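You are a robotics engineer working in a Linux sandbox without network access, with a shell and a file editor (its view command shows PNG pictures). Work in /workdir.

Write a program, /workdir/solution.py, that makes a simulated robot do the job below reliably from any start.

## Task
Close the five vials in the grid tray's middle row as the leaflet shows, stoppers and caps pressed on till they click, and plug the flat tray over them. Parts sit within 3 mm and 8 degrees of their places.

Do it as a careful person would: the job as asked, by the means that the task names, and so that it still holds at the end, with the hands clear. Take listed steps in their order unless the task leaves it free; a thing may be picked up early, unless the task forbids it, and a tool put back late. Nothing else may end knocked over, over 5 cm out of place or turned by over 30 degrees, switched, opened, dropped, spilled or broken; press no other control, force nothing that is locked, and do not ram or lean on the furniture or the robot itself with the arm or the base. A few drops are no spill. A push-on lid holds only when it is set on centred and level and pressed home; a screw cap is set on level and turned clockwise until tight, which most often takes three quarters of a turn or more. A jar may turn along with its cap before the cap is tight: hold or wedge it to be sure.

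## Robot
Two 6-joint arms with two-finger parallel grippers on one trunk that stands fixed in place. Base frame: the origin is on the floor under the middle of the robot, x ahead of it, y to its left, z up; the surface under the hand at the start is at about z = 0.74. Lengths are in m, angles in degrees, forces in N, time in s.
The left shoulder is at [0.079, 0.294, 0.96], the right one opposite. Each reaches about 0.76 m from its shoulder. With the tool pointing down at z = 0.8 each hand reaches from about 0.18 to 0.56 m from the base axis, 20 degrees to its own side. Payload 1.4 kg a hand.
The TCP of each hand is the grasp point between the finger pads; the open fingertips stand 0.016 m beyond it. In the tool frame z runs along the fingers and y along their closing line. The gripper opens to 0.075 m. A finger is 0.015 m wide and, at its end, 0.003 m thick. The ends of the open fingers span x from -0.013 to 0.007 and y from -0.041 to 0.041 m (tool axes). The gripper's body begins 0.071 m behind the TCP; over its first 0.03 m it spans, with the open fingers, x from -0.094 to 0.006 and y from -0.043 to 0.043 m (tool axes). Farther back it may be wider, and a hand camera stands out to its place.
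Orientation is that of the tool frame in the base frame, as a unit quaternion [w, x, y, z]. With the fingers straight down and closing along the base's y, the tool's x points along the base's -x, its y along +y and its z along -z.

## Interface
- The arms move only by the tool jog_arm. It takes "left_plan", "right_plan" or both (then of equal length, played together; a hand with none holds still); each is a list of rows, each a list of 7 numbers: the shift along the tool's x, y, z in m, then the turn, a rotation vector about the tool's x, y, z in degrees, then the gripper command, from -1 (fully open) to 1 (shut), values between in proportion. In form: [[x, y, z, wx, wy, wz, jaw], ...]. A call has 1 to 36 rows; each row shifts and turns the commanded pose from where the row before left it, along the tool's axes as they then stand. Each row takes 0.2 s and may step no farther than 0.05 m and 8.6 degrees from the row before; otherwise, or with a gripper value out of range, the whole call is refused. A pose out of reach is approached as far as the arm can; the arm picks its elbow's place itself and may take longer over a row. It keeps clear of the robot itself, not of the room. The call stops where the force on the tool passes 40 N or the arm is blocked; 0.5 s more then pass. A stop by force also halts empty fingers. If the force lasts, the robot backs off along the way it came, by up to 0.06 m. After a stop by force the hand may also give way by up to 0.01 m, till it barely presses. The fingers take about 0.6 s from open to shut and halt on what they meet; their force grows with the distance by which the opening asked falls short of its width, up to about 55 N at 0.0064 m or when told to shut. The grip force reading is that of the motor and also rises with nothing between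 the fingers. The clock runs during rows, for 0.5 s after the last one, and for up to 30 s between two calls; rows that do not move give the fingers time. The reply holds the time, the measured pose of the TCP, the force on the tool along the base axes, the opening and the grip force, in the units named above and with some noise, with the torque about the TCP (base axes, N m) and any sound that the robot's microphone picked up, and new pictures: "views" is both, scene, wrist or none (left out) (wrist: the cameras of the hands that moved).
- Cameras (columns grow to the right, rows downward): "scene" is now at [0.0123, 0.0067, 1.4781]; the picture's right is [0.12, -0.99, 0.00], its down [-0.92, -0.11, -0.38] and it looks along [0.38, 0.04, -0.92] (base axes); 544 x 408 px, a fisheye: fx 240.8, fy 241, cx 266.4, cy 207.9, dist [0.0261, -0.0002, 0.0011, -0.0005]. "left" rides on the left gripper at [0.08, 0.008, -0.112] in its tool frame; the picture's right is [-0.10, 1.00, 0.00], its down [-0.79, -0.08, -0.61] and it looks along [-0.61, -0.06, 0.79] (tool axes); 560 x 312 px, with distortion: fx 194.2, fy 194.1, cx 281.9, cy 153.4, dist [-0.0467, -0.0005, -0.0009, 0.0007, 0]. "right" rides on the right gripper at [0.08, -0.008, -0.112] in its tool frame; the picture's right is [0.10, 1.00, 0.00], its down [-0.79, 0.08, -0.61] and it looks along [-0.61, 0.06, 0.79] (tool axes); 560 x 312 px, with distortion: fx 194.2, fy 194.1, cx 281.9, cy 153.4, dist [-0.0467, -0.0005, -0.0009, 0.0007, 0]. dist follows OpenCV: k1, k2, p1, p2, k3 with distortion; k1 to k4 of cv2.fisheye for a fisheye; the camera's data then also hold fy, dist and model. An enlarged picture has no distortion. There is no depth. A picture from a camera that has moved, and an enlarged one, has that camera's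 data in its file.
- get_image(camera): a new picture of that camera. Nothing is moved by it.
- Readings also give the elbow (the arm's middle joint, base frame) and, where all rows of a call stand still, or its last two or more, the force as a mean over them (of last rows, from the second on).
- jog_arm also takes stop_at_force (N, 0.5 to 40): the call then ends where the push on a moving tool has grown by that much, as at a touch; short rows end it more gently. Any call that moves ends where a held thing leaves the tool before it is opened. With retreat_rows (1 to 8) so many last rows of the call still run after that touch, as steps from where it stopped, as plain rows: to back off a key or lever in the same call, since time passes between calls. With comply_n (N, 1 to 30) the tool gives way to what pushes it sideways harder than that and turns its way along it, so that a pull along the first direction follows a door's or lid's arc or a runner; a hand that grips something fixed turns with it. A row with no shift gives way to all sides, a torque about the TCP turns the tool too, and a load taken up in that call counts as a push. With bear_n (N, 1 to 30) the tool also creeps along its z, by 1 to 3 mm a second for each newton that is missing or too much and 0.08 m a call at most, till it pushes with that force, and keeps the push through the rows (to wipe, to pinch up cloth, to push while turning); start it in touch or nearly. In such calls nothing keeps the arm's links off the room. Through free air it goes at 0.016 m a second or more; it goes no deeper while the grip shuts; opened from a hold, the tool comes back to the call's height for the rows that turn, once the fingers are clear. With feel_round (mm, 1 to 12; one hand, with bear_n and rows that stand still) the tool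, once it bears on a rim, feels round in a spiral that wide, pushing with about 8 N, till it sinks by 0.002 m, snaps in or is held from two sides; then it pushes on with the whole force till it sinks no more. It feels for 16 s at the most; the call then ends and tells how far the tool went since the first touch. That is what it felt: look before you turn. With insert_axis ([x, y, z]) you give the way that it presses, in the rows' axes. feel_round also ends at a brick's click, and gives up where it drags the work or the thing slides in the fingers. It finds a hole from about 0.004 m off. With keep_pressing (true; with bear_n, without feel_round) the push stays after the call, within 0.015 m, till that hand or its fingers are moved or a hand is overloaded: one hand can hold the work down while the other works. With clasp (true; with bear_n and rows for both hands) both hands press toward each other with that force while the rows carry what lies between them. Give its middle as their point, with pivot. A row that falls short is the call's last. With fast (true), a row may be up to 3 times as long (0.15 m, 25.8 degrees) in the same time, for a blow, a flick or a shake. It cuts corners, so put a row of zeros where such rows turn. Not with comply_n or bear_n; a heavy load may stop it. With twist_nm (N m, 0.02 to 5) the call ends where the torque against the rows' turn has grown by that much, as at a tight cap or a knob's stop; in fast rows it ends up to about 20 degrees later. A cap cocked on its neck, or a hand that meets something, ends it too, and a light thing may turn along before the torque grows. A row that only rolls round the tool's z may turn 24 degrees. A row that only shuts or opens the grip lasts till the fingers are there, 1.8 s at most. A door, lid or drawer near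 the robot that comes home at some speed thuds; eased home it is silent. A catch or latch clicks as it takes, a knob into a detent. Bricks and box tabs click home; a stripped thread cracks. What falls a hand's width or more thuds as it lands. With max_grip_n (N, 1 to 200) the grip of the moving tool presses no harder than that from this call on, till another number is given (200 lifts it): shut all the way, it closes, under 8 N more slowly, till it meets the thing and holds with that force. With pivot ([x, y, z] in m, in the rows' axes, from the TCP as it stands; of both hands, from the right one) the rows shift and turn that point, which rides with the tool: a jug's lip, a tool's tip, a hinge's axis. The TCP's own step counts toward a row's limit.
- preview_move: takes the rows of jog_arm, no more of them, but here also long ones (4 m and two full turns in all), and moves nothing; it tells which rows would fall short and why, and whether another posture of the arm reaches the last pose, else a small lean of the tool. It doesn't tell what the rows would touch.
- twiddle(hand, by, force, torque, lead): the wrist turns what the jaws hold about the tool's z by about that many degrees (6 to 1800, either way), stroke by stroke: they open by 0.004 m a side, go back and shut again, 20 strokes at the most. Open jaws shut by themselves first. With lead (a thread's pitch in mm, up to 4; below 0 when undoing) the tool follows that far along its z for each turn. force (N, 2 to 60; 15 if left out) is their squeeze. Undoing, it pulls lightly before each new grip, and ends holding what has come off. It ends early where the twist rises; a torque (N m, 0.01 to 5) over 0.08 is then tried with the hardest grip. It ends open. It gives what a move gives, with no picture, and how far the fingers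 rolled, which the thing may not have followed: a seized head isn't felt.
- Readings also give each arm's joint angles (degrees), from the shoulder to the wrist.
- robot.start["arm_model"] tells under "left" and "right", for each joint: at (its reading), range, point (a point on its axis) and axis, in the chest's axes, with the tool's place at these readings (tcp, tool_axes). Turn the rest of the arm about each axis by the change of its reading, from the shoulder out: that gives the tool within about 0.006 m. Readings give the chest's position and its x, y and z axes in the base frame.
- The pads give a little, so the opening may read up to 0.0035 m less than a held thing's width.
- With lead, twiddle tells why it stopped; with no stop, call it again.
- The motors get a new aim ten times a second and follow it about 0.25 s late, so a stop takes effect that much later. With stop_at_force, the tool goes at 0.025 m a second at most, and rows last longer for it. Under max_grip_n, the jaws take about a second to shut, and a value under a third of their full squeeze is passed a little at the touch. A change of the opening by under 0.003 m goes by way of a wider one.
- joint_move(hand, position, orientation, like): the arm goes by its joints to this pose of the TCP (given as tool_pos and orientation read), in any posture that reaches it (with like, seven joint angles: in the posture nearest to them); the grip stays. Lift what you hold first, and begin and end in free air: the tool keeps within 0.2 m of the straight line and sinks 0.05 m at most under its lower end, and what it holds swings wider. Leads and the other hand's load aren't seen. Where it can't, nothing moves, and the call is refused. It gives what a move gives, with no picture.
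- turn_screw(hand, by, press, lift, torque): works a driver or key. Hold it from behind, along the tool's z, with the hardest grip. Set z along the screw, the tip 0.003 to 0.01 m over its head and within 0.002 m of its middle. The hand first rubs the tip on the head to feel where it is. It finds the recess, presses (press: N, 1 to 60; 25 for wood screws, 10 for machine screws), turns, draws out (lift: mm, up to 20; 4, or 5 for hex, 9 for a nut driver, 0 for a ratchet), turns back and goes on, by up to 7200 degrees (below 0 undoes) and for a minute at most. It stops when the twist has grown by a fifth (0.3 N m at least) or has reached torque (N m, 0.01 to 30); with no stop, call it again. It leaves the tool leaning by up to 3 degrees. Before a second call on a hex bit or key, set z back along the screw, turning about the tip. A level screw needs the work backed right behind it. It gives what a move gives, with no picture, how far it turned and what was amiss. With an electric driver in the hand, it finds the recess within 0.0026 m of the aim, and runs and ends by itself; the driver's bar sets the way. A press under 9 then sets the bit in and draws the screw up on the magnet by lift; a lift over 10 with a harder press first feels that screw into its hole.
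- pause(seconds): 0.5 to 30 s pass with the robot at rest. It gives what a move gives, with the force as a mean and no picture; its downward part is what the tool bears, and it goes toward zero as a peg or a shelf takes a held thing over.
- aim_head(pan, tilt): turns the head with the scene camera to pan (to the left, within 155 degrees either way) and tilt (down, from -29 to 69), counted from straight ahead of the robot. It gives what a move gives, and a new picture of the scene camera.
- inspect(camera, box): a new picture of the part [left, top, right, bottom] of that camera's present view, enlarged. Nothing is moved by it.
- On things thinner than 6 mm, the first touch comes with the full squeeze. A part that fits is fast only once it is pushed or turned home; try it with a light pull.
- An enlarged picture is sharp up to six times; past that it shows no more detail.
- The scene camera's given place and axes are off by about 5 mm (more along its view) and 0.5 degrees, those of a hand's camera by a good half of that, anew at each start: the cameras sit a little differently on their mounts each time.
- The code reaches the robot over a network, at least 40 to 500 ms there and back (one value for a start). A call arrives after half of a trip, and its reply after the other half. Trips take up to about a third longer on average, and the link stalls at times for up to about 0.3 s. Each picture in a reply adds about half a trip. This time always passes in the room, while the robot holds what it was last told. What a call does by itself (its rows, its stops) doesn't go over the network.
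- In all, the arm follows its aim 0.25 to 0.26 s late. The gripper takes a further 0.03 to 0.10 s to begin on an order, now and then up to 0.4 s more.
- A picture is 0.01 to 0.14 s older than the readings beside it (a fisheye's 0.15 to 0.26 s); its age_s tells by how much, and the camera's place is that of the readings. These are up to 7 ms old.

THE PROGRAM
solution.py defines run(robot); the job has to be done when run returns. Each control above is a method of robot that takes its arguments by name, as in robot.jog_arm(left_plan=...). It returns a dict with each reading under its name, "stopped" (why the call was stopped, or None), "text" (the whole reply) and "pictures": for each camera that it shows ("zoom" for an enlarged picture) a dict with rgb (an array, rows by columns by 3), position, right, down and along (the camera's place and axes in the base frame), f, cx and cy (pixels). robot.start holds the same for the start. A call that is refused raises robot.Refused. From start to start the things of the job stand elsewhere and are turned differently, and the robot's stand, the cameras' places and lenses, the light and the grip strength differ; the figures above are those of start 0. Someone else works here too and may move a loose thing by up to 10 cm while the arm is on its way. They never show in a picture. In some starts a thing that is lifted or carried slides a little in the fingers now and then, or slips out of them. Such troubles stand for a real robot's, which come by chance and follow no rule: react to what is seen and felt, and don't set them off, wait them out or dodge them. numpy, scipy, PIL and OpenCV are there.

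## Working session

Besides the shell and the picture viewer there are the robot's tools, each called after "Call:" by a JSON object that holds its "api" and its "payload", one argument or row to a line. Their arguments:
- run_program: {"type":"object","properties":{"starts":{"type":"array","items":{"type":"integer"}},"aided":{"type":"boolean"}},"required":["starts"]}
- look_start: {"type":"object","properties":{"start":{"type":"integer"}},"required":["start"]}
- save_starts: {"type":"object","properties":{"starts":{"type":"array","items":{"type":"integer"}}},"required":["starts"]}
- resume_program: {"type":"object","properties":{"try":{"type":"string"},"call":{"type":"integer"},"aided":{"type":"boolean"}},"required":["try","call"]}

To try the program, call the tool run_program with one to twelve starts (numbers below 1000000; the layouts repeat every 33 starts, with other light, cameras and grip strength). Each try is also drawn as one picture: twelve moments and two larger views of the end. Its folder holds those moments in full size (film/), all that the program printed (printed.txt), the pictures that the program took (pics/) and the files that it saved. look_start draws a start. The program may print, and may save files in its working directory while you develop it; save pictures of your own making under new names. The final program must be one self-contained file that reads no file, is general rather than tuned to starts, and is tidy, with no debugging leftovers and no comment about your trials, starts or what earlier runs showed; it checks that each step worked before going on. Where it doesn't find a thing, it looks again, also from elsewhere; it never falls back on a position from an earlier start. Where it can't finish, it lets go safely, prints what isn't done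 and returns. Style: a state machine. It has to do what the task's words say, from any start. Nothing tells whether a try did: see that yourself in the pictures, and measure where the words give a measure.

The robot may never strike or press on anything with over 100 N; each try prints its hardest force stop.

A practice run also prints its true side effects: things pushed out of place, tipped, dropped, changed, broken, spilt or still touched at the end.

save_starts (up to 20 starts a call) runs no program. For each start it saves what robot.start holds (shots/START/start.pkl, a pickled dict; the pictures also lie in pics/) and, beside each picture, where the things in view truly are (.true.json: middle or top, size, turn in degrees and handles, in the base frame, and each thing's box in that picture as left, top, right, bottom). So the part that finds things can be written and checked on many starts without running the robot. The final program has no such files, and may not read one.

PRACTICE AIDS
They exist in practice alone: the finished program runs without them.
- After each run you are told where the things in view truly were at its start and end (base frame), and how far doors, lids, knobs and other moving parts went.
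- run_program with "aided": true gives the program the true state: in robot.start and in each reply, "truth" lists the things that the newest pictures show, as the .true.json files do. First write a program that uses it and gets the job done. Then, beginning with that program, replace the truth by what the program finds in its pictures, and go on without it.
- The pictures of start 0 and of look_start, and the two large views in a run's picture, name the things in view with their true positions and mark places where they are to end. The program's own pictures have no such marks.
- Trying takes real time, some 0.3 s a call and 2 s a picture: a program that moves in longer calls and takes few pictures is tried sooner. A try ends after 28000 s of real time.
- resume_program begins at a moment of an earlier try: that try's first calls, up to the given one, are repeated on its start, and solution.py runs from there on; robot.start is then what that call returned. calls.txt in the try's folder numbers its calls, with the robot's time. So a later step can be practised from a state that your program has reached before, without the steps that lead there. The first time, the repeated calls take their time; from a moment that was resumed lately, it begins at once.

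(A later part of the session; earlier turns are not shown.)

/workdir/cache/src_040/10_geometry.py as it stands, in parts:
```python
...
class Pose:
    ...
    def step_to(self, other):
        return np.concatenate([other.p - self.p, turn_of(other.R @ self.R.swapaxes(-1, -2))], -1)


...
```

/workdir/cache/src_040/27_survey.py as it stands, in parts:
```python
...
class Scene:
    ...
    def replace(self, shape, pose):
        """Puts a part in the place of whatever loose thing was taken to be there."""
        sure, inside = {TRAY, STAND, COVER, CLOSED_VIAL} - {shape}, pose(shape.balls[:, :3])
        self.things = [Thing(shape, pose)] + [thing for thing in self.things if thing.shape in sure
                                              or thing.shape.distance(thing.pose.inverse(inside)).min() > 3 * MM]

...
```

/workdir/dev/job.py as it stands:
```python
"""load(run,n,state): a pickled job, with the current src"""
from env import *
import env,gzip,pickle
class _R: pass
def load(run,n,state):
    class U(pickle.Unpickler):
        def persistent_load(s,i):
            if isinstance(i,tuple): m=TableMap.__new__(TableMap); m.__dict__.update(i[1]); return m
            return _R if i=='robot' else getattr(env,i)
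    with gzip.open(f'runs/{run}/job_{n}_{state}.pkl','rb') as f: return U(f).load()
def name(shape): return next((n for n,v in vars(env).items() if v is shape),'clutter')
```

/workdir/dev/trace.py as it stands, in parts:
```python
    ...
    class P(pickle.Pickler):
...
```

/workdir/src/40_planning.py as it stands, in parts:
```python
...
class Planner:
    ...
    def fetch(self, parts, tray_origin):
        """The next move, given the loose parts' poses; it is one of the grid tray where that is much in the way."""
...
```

```bash
cd /workdir; cat dev/t79.py; wc -l src/*.py; grep -n "def \|^class " src/40_planning.py
```

```text
"""which logged CHOOSE states now lead to a slide"""
from job import *
import re,time
for run in sorted(r[5:] for p in sys.argv[1:] for r in glob.glob('runs/'+p+'*')):
    T=open(f'runs/{run}/printed.txt').read()
    for n,kind,cost in re.findall(r'(?m)^#(\d+) t=\d+ CHOOSE (\w+).*\n(?:   plan.*?cost (\S+))?',T):
        if cost and float(cost)<7: continue
        j=load(run,n,'choose'); parts=j.scene.loose(j.kind)
        if j.held is not None or not parts: continue
        P=j.planner; least=P.least_cost(P.part_stops(parts))
        if least<7: continue
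        t=time.time(); p=P.fetch(parts,getattr(j,'origin',None) or j.scene.tray); d=p.part.step_to(p.target)
        print(run,n,kind,'least %.1f'%least,'free %.1f'%P.least_cost(P.part_stops(parts,j.scene.with_tray_at(Pose()))),p.place,'%.1f'%p.cost,*((d[:2]*1e3,round(d[5]/DEG)) if p.place is ASIDE else ()),'%.0fs'%(time.time()-t),flush=True)
   428 src/10_geometry.py
   138 src/20_models.py
   131 src/25_kinds.py
   306 src/27_survey.py
   237 src/30_arm.py
   258 src/40_planning.py
   243 src/50_handling.py
   428 src/60_job.py
  2169 total
10:def clearance(balls, things, most=ROOMY):
22:def headroom(balls):
26:def raised(arm, angles, level):
34:def find_route(arm, goal, things, hand, margin):
62:def travel(arm, goal, things, load=NO_LOAD, margin=22 * MM, rest=2):
67:def parking_pose(arm, things, load):
74:def lookouts(arm, points, things, margin, random):
91:def is_hidden(arm, tools, targets, things):
97:def awkwardness(arm, tools, targets, opening, things):
112:def pressing_pose(arm, tip, target, things):
130:class Planner:
135:    def __init__(self, scene, kind, seats, arms, troubles=0, regrips=0):
140:    def stop(self, pose, things, place=ON_TABLE, allowed=True):
154:    def seat_stops(self):
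162:    def part_stops(self, parts, scene=None):
165:    def least_cost(self, stops):
168:    def offer(self, arm, part, grip, things):
173:    def leg(self, take, give, onward=0.0):
179:    def free_places(self, things, tilts):
190:    def hand_overs(self, take, onward, things):
199:    def first_leg(self, plan, take, give, things):
219:    def make_room(self, parts, origin, bound):
233:    def fetch(self, parts, tray_origin):
247:    def take_over(self, arm, grip):
252:    def put_away(self, arm, grip, may_keep):
```

```bash
cd /workdir; cat src/40_planning.py
```

```text
# ---------------------------------------------------------------- routes and grips

ROOMY = 60 * MM
GRAZE = 5 * MM
HOVER = 55 * MM


def clearance(balls, things, most=ROOMY):
    """The least gap, up to `most`, between each set of balls and the things."""
    centres, radii = balls[..., :3], balls[..., 3]
    low, high = (centres - radii[..., None]).min(1) - most, (centres + radii[..., None]).max(1) + most
    gaps = np.full(len(balls), most)
    for shape, pose in things:
        corners = pose(shape.points)
        near = ((low < corners.max(0)) & (high > corners.min(0))).all(1)
        gaps[near] = np.minimum(gaps[near], (shape.distance(pose.inverse(centres[near])) - radii[near]).min(1))
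    return gaps


def headroom(balls):
    return (balls[..., 2] - balls[..., 3]).min(1) - TABLE


def raised(arm, angles, level):
    """The angles that have the tool at least at that level, and no nearer the arm's base than need be."""
    tool = arm.model.tool(angles)
    pulls = np.outer(np.r_[0:0.2:0.015, 0:-0.1:-0.02], unit((arm.base - tool.p) * [1, 1, 0]))
    options = arm.model.solve(tool + pulls + Z * max(level - tool.p[2], 0))
    return next(iter(options[slack(options) >= min(slack(angles) - 1e-3, 0)]), angles)


def find_route(arm, goal, things, hand, margin):
    """The lowest way to `goal` that keeps `margin` from all things but near its ends, else the least tight one."""
    ends, routes = (arm.angles, arm.angles_for(goal)), []
    levels = TABLE + np.array([0, 0.09, 0.12, 0.15, 0.19, 0.25, 0.33])
    detours = ((0, 0), (0.3, 0), (0, 0.05), (0, -0.05), (0.6, 0))
    for (lift, swing), level, inward in itertools.product(detours, levels, (0, 0.25)):
        first, last = (raised(arm, end + [swing, 0, 0, 0, 0, 0], level) for end in ends)
        middles = np.linspace(first, last, 5)[1:4] if lift else np.array([first + last]) / 2
        middles = (middles + [0, -inward - lift, inward, 0, 0, 0]).clip(LOWEST_ANGLES, HIGHEST_ANGLES)
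        corners = np.array([ends[0], first, *(raised(arm, middle, level) for middle in middles), last, ends[1]])
        angles = np.concatenate([np.linspace(a, b, 2 + int(abs(b - a).max() / DEG))
                                 for a, b in zip(corners, corners[1:])])
        balls = arm.model.balls(angles, hand)
        way = np.r_[0, np.cumsum(norm(np.diff(balls[..., :3], axis=0)).max(1))]
        gaps = np.minimum(clearance(balls, things), headroom(balls))
        wanted = np.minimum(margin, np.minimum(gaps[0] + 0.2 * way, gaps[-1] + 0.2 * (way[-1] - way)))
        routes.append(((wanted - gaps).max(), angles, way, gaps))
        if routes[-1][0] < 2 * MM:
            break
    _, angles, way, gaps = min(routes, key=lambda route: route[0])
    if gaps.min() < min(0, gaps[0], gaps[-1]) - 2 * MM:
        raise Trouble(f"there is no free way for the {arm.side} arm")
    paces = np.clip(0.55 * minimum_filter1d(gaps, 7), 7 * MM, 30 * MM)
    rows = np.r_[0, np.cumsum(np.diff(way) / paces[1:])]
    marks = np.linspace(0, rows[-1], 2 + int(rows[-1]))[1:]
    return [(each, 45 * MM) for each in np.stack([np.interp(marks, rows, joint) for joint in angles.T], 1)]


def travel(arm, goal, things, load=NO_LOAD, margin=22 * MM, rest=2):
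    hand = np.r_[hand_balls(max(arm.opening, arm.asked_opening)), load]
    arm.follow(find_route(arm, goal, things, hand, margin), rest)


def parking_pose(arm, things, load):
    """The pose nearest the arm's own place, out of the head's sight, in which its load touches nothing."""
    out, roll = combinations([0, 0.05, 0.1], both_ways(90 * DEG, 15 * DEG))
    tools = arm.park @ spun(Z, roll) + np.outer(out, unit(arm.park.p - arm.base))
    return tools[clearance(placed(tools, load), things).argmax()]


def lookouts(arm, points, things, margin, random):
    """Joint angles, of many kinds, at which the hand is in free air and its camera has most of the points in sight."""
    count, middle = 4000, points.mean(0)
    heading, pitch, roll = random.uniform([-50, 0, -75], [50, 70, 75], (count, 3)).T * DEG
    tools = leaning(bearing(middle - arm.base) + heading, pitch) @ spun(Z, roll)
    tools += middle - (tools @ arm.mount @ Pose(random.uniform([-0.08, -0.09, 0.16], [0.08, 0.02, 0.3], (count, 3)))).p
    angles = arm.model.solve(tools)
    tools, angles = tools[slack(angles) > 5 * DEG], angles[slack(angles) > 5 * DEG]
    view = View(arm.lens, arm.mount)
    for slab in finger_slabs(FULLY_OPEN, MM):
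        view.mask(slab)
    balls = arm.model.balls(angles, hand_balls(FULLY_OPEN))
    return angles[(view.shows(view.project(tools.inverse(points))).mean(1) > 0.8)
                  & (unit(tools(arm.mount.p) - middle)[:, 2] > 0.45)
                  & (np.minimum(clearance(balls, things), headroom(balls)) >= margin)]


def is_hidden(arm, tools, targets, things):
    """For each pose of the tool, whether the things hide its target from the hand's camera."""
    sight = np.linspace(tools(arm.mount.p), targets, 20, axis=1)[:, 2:-2]
    return clearance(np.insert(sight, 3, 4 * MM, axis=2), things, MM) < 0


def awkwardness(arm, tools, targets, opening, things):
    """Grows as the joints near their ends, as the hand nears the things, and where these hide the targets;
    infinite where a pose cannot be taken."""
    costs, hand = np.full(len(tools), np.inf), hand_balls(opening)
    angles = arm.model.solve(tools)
    able = np.flatnonzero(slack(angles) > 0)
    balls = arm.model.balls(angles[able], hand)
    able, balls = able[headroom(balls) > 0], balls[headroom(balls) > 0]
    gaps = np.minimum(clearance(balls, things, 25 * MM), headroom(balls[:, np.flatnonzero(hand[:, 2] < -30 * MM)]))
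    able, gaps = able[gaps > -GRAZE], gaps[gaps > -GRAZE]
    costs[able] = (6 * np.exp(-gaps / (5 * MM)) + 12 * (gaps < 0) + 3 * np.exp(-slack(angles[able]) / (8 * DEG))
                   + 8 * is_hidden(arm, tools[able], targets[able], things))
    return costs


def pressing_pose(arm, tip, target, things):
    """An easy pose, not far from the present one, that has the tip of the closed fingers at the target."""
    tools = leaning(*combinations(np.arange(-120, 121, 5) * DEG, np.arange(10, 51, 2.5) * DEG)) @ Pose(-tip) + target
    costs = awkwardness(arm, tools, tools.p, 0, things) + 6 * norm(arm.pose.step_to(tools)[:, 3:])
    costs[slack(arm.model.solve(tools + Z * -30 * MM)) < 0] = np.inf
    if not np.isfinite(costs.min()):
        raise Trouble(f"the {arm.side} arm cannot press there")
    return tools[costs.argmin()]


# A pose of a part, and where that is. For each arm and grip: the cost, and the best of the part's like poses.
Stop = namedtuple("Stop", "place costs parts")
# Who takes the part, from where and how; then where it goes: to a seat, given by its number, or elsewhere.
Plan = namedtuple("Plan", "cost arm part grip target place")
ON_TABLE, IN_THE_AIR, ASIDE = "table", "air", "aside"
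NO_PLAN = Plan(np.inf, None, None, None, None, None)


class Planner:
    """Chooses arm and grip for parts of one kind; where no one grip will do, by way of the table or other hand."""
    EASY = 7.0
    LEANS = (18, 100)         # a small part that is put down at these tilts comes to stand upright, or to lie

    def __init__(self, scene, kind, seats, arms, troubles=0, regrips=0):
        self.scene, self.kind, self.seats, self.arms, self.grips = scene, kind, seats, arms, kind.grips
        self.random = np.random.default_rng(troubles + 100 * (regrips // 3))
        self.noise, self.regrip_cost = 0.5 * troubles, 3.0 + regrips

    def stop(self, pose, things, place=ON_TABLE, allowed=True):
        grips, parts = self.grips, pose @ self.kind.turns
        tools = parts[None] @ grips.poses[:, None]
        tips, way_out = tools(FINGER_TIP * Z), self.kind.way_out(tools, grips.exits[:, None])
        noise = self.noise * self.random.random((len(self.arms), len(grips.poses), len(parts)))
        costs = np.where(allowed, noise, np.inf)
        lifted = tools + Z * {ON_TABLE: 40 * MM, IN_THE_AIR: 0}.get(place, HOVER - self.kind.home)
        for arm, own in zip(self.arms, costs):
            own[slack(arm.model.solve(lifted)) < -2 * DEG] = np.inf
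            for each, width in itertools.product((tools, tools + way_out), np.unique(grips.widths)):
                some = np.isfinite(own) & (grips.widths == width)[:, None]
                own[some] += awkwardness(arm, each[some], tips[some], width + FINGER_PLAY, things) / 2
        return Stop(place, costs.min(2), parts[costs.argmin(2)])

    def seat_stops(self):
        """A hand that leans back, or is nearly level, guides a small part badly into its seat."""
        poses = self.scene.tray @ Pose(HOLES + Z * self.kind.home)
        poor = (self.kind in SMALL_PARTS) & (self.grips.poses.axis @ leaning(0, 18 * DEG).axis < np.cos(35 * DEG))
        stops = [self.stop(poses[seat], self.scene.without(poses.p[seat]), seat) for seat in self.seats]
        extra = np.where(self.kind.is_askew(self.grips.poses), np.inf, 10 * poor)
        return [stop._replace(costs=stop.costs + extra) for stop in stops]

    def part_stops(self, parts, scene=None):
        return [self.stop(pose, (scene or self.scene).without(pose.p)) for pose in parts]

    def least_cost(self, stops):
        return min((stop.costs + self.grips.costs).min() for stop in stops)

    def offer(self, arm, part, grip, things):
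        """The stop at which the other arm takes the part from this one."""
        body = arm.body(part @ grip.poses, grip.widths + FINGER_PLAY)
        return self.stop(part, things + [body], IN_THE_AIR, [[[each is not arm]] for each in self.arms])

    def leg(self, take, give, onward=0.0):
        """The best plan in which one arm keeps one grip."""
        costs = take.costs + self.grips.costs + give.costs + onward
        best = arm, grip = np.unravel_index(costs.argmin(), costs.shape)
        return Plan(costs[best], self.arms[arm], take.parts[best], self.grips.only(grip), give.parts[best], give.place)

    def free_places(self, things, tilts):
        """Random poses in which the part could lie on the table; for the cover, also poses on its stand."""
        count, chart, rests = 3000, self.scene.map, Pose.stack([self.kind.resting(tilt) for tilt in tilts])
        poses = spun(Z, self.random.uniform(0, 2 * np.pi, count)) @ rests[self.random.integers(len(rests), size=count)]
        poses += self.random.uniform([0.25, -0.4, TABLE], [0.62, 0.4, TABLE], (count, 3))
        balls = placed(poses, self.kind.shape.balls)
        on_table = chart.value(cv2.erode(chart.top, np.ones((61, 61))), balls[..., :3] * [1, 1, 0] + Z * TABLE).all(1)
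        stands = [pose @ COVER_ON_STAND for shape, pose in things if shape is STAND and self.kind is COVERS]
        return [*poses[on_table][clearance(balls[on_table], things, 20 * MM) >= 20 * MM][:60],
                *(pose @ Pose(X * self.random.uniform(-15, 15) * MM) for pose in stands)]

    def hand_overs(self, take, onward, things):
        """Plans that hold the cover out for the other hand, in random poses between the arms."""
        for *middle, yaw, roll in self.random.uniform([0.33, -0.1, 0.88, 0, 0], [0.5, 0.1, 0.98, 7, 7], (60, 5)):
            pose = spun(Z, yaw) @ spun(X, roll) @ Pose(-SLAB.centre) + middle
            plan = self.leg(take, self.stop(pose, things, IN_THE_AIR, np.isfinite(take.costs)[..., None]))
            if np.isfinite(plan.cost) and clearance(placed(pose[None], COVER.balls), things) > 40 * MM:
                offer = self.offer(plan.arm, plan.target, plan.grip, things)
                yield plan._replace(cost=plan.cost + self.regrip_cost + (offer.costs + self.grips.costs + onward).min())

    def first_leg(self, plan, take, give, things):
        """The given plan or, if that is awkward and they are better, the first of several legs."""
        stops = []
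        for patience in range(5):
            if plan.cost < self.EASY + 2.5 * patience:
                break
            tilts = self.kind.rests if patience > 1 and np.isinf(plan.cost) else self.kind.rests[:-1]
            if patience and self.kind in SMALL_PARTS:
                tilts += self.LEANS
            stops += [self.stop(pose, things) for pose in self.free_places(things, tilts)]
            costs, onward = np.reshape([stop.costs for stop in stops], (-1, *give.costs.shape)), give.costs
            for _ in range(3):
                values = (costs + self.grips.costs + onward).min((1, 2), initial=100) + self.regrip_cost
                onward = np.minimum(onward, (costs + values[:, None, None]).min(0, initial=np.inf))
            others = self.hand_overs(take, onward, things) if self.kind is COVERS else ()
            plan = min([plan, *map(partial(self.leg, take), stops, values), *others], key=lambda each: each.cost)
        if not np.isfinite(plan.cost):
            raise Trouble(f"no way is found to move the {self.kind.name}")
        return plan

    def make_room(self, parts, origin, bound):
        """A slide of the grid tray to a pose near `origin`, if that and taking a part then cost less than `bound`."""
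        mover, plans = Planner(self.scene, TRAYS, [], self.arms), [NO_PLAN._replace(cost=bound)]
        heading, yaw = combinations(np.arange(0, 360, 15) * DEG, both_ways(20 * DEG, 5 * DEG))
        poses = origin @ Pose(spun(Z, heading)(38 * MM * X)) @ spun(Z, yaw)
        others = [thing for thing in self.scene.things if thing.shape not in (TRAY, CLOSED_VIAL)]
        take = mover.part_stops([self.scene.tray])[0]
        for pose in poses[clearance(placed(poses, TRAY.balls), others) > 12 * MM]:
            scene = self.scene.with_tray_at(pose)
            onward, seats = self.least_cost(self.part_stops(parts, scene)), Planner(scene, CAPS, range(5), self.arms)
            if onward < bound and all(stop.costs.min() < self.EASY / 3 for stop in seats.seat_stops()):
                plans.append(mover.leg(take, mover.stop(pose, scene.without(pose.p), ASIDE), onward))
        return min(plans, key=lambda each: each.cost)

    def fetch(self, parts, tray_origin):
        """The next move, given the loose parts' poses; it is one of the grid tray where that is much in the way."""
        takes, gives = self.part_stops(parts), self.seat_stops()
        bound, no_tray = self.least_cost(takes) - self.EASY, self.scene.with_tray_at(Pose())
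        if bound > 0 and self.least_cost(self.part_stops(parts, no_tray)) < bound:
            slide = self.make_room(parts, tray_origin, bound)
            if slide.place is ASIDE:
                return slide
        plans = [[self.leg(take, give) for give in gives] for take in takes]
        costs = np.array([[plan.cost for plan in row] for row in plans]).clip(0, 2 * self.EASY)
        costs += [[min(take.costs.min(), 20) / 100] for take in takes]
        part, seat = min(zip(*linear_sum_assignment(costs)), key=costs.__getitem__)
        return self.first_leg(plans[part][seat], takes[part], gives[seat], self.scene.without(parts[part].p))

    def take_over(self, arm, grip):
        """The other arm's move with the part that this one holds out."""
        take, give = self.offer(arm, arm.pose @ grip.poses.inverse, grip, self.scene.things), self.seat_stops()[0]
        return self.first_leg(self.leg(take, give), take, give, self.scene.things)

    def put_away(self, arm, grip, may_keep):
        """The way to a new grip on the held part or, if that is very awkward, to a seat in the old one."""
        self.grips += grip.only(None)
        give = self.seat_stops()[0]
        take = Stop(None, np.full(give.costs.shape, np.inf), give.parts)
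        take.costs[self.arms.index(arm), -1] = 0
        return self.first_leg(self.leg(take, give, 12 if may_keep else np.inf), take, give, self.scene.things)
```

```bash
cd /workdir; export OMP_NUM_THREADS=1 OPENBLAS_NUM_THREADS=1
sed -i 's/both_ways(20 \* DEG, 5 \* DEG))$/both_ways(15 * DEG, 5 * DEG))/' src/40_planning.py; grep -n "both_ways" src/*.py
dev/build.sh dev/trace.py
cd dev; python3 - <<'E'
s=open('t79.py').read()
s=s.replace("""        t=time.time(); p=P.fetch(parts,getattr(j,'origin',None) or j.scene.tray); d=p.part.step_to(p.target)
""","""        t=time.time()
        try: p=P.fetch(parts,getattr(j,'origin',None) or j.scene.tray)
        except Trouble as e: print(run,n,kind,'least %.1f'%least,e,flush=True); continue
        d=p.part.step_to(p.target)
""")
open('t79.py','w').write(s)
E
grep -n "origin" ../src/60_job.py; timeout 560 python3 t79.py 040_start122 040_start283 040_start349 040_start184 040_start166 038
```

```text
src/10_geometry.py:294:def both_ways(most, pace):
src/27_survey.py:220:    guesses = spun(Z, both_ways(15 * DEG, 3 * DEG)) @ LEAFLET_LEAN + [tray.p[0] + 0.13, tray.p[1], TABLE]
src/40_planning.py:69:    out, roll = combinations([0, 0.05, 0.1], both_ways(90 * DEG, 15 * DEG))
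src/40_planning.py:222:        heading, yaw = combinations(np.arange(0, 360, 15) * DEG, both_ways(15 * DEG, 5 * DEG))
src/50_handling.py:11:    image, guesses = whiteness(view.rgb), guess + np.outer(both_ways(9 * MM, 3 * MM), Z)
src/50_handling.py:38:    guesses = seek_part(view, kind, guess + np.outer(both_ways(12 * MM, 3 * MM), unit(guess.p - view.pose.p)), radius)
src/50_handling.py:104:    slants = np.arctan2(held.axis[0], held.axis[2]) + both_ways(24 * DEG, 2 * DEG)
src/50_handling.py:106:    found = seek(view, kind.feature(view.rgb), kind.outline, guesses, np.outer(both_ways(7 * MM, FINE / 2), up),
src/50_handling.py:134:    angle, roll = combinations(both_ways(min(3 * spread[4], 24 * DEG), DEG), both_ways(3 * spread[3], 4 * DEG))
38:        self.origin = None            # its pose before it was first slid aside
132:        self.adopt(self.planner.fetch(parts, self.origin or self.scene.tray))
248:        self.origin, self.troubles = self.origin or plan.part, self.troubles + 1
038_start133 911 cap least 12.5 free 12.5 0 12.6 7s
038_start89 883 cap least 12.0 free 1.0 aside 3.4 [-13.6  35.5] -15 26s
040_start122 879 cap least 12.1 free 1.0 aside 3.4 [-13.4  35.5] -15 26s
040_start166 883 cap least 12.2 free 12.2 0 12.4 8s
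040_start184 702 stopper least inf free 13.8 aside 16.2 [-36.7 -10. ] 15 10s
040_start184 727 stopper least 14.1 free 13.9 table 17.9 28s
040_start283 611 stopper least inf free 13.8 aside 16.2 [-36.7  -9.7] 15 10s
040_start283 638 stopper least 14.3 free 13.9 table 18.2 29s
040_start349 626 stopper least inf free 13.9 aside 26.4 [-36.7  -9.8] 15 8s
040_start349 652 stopper least 24.8 free 14.0 table 28.9 35s
```

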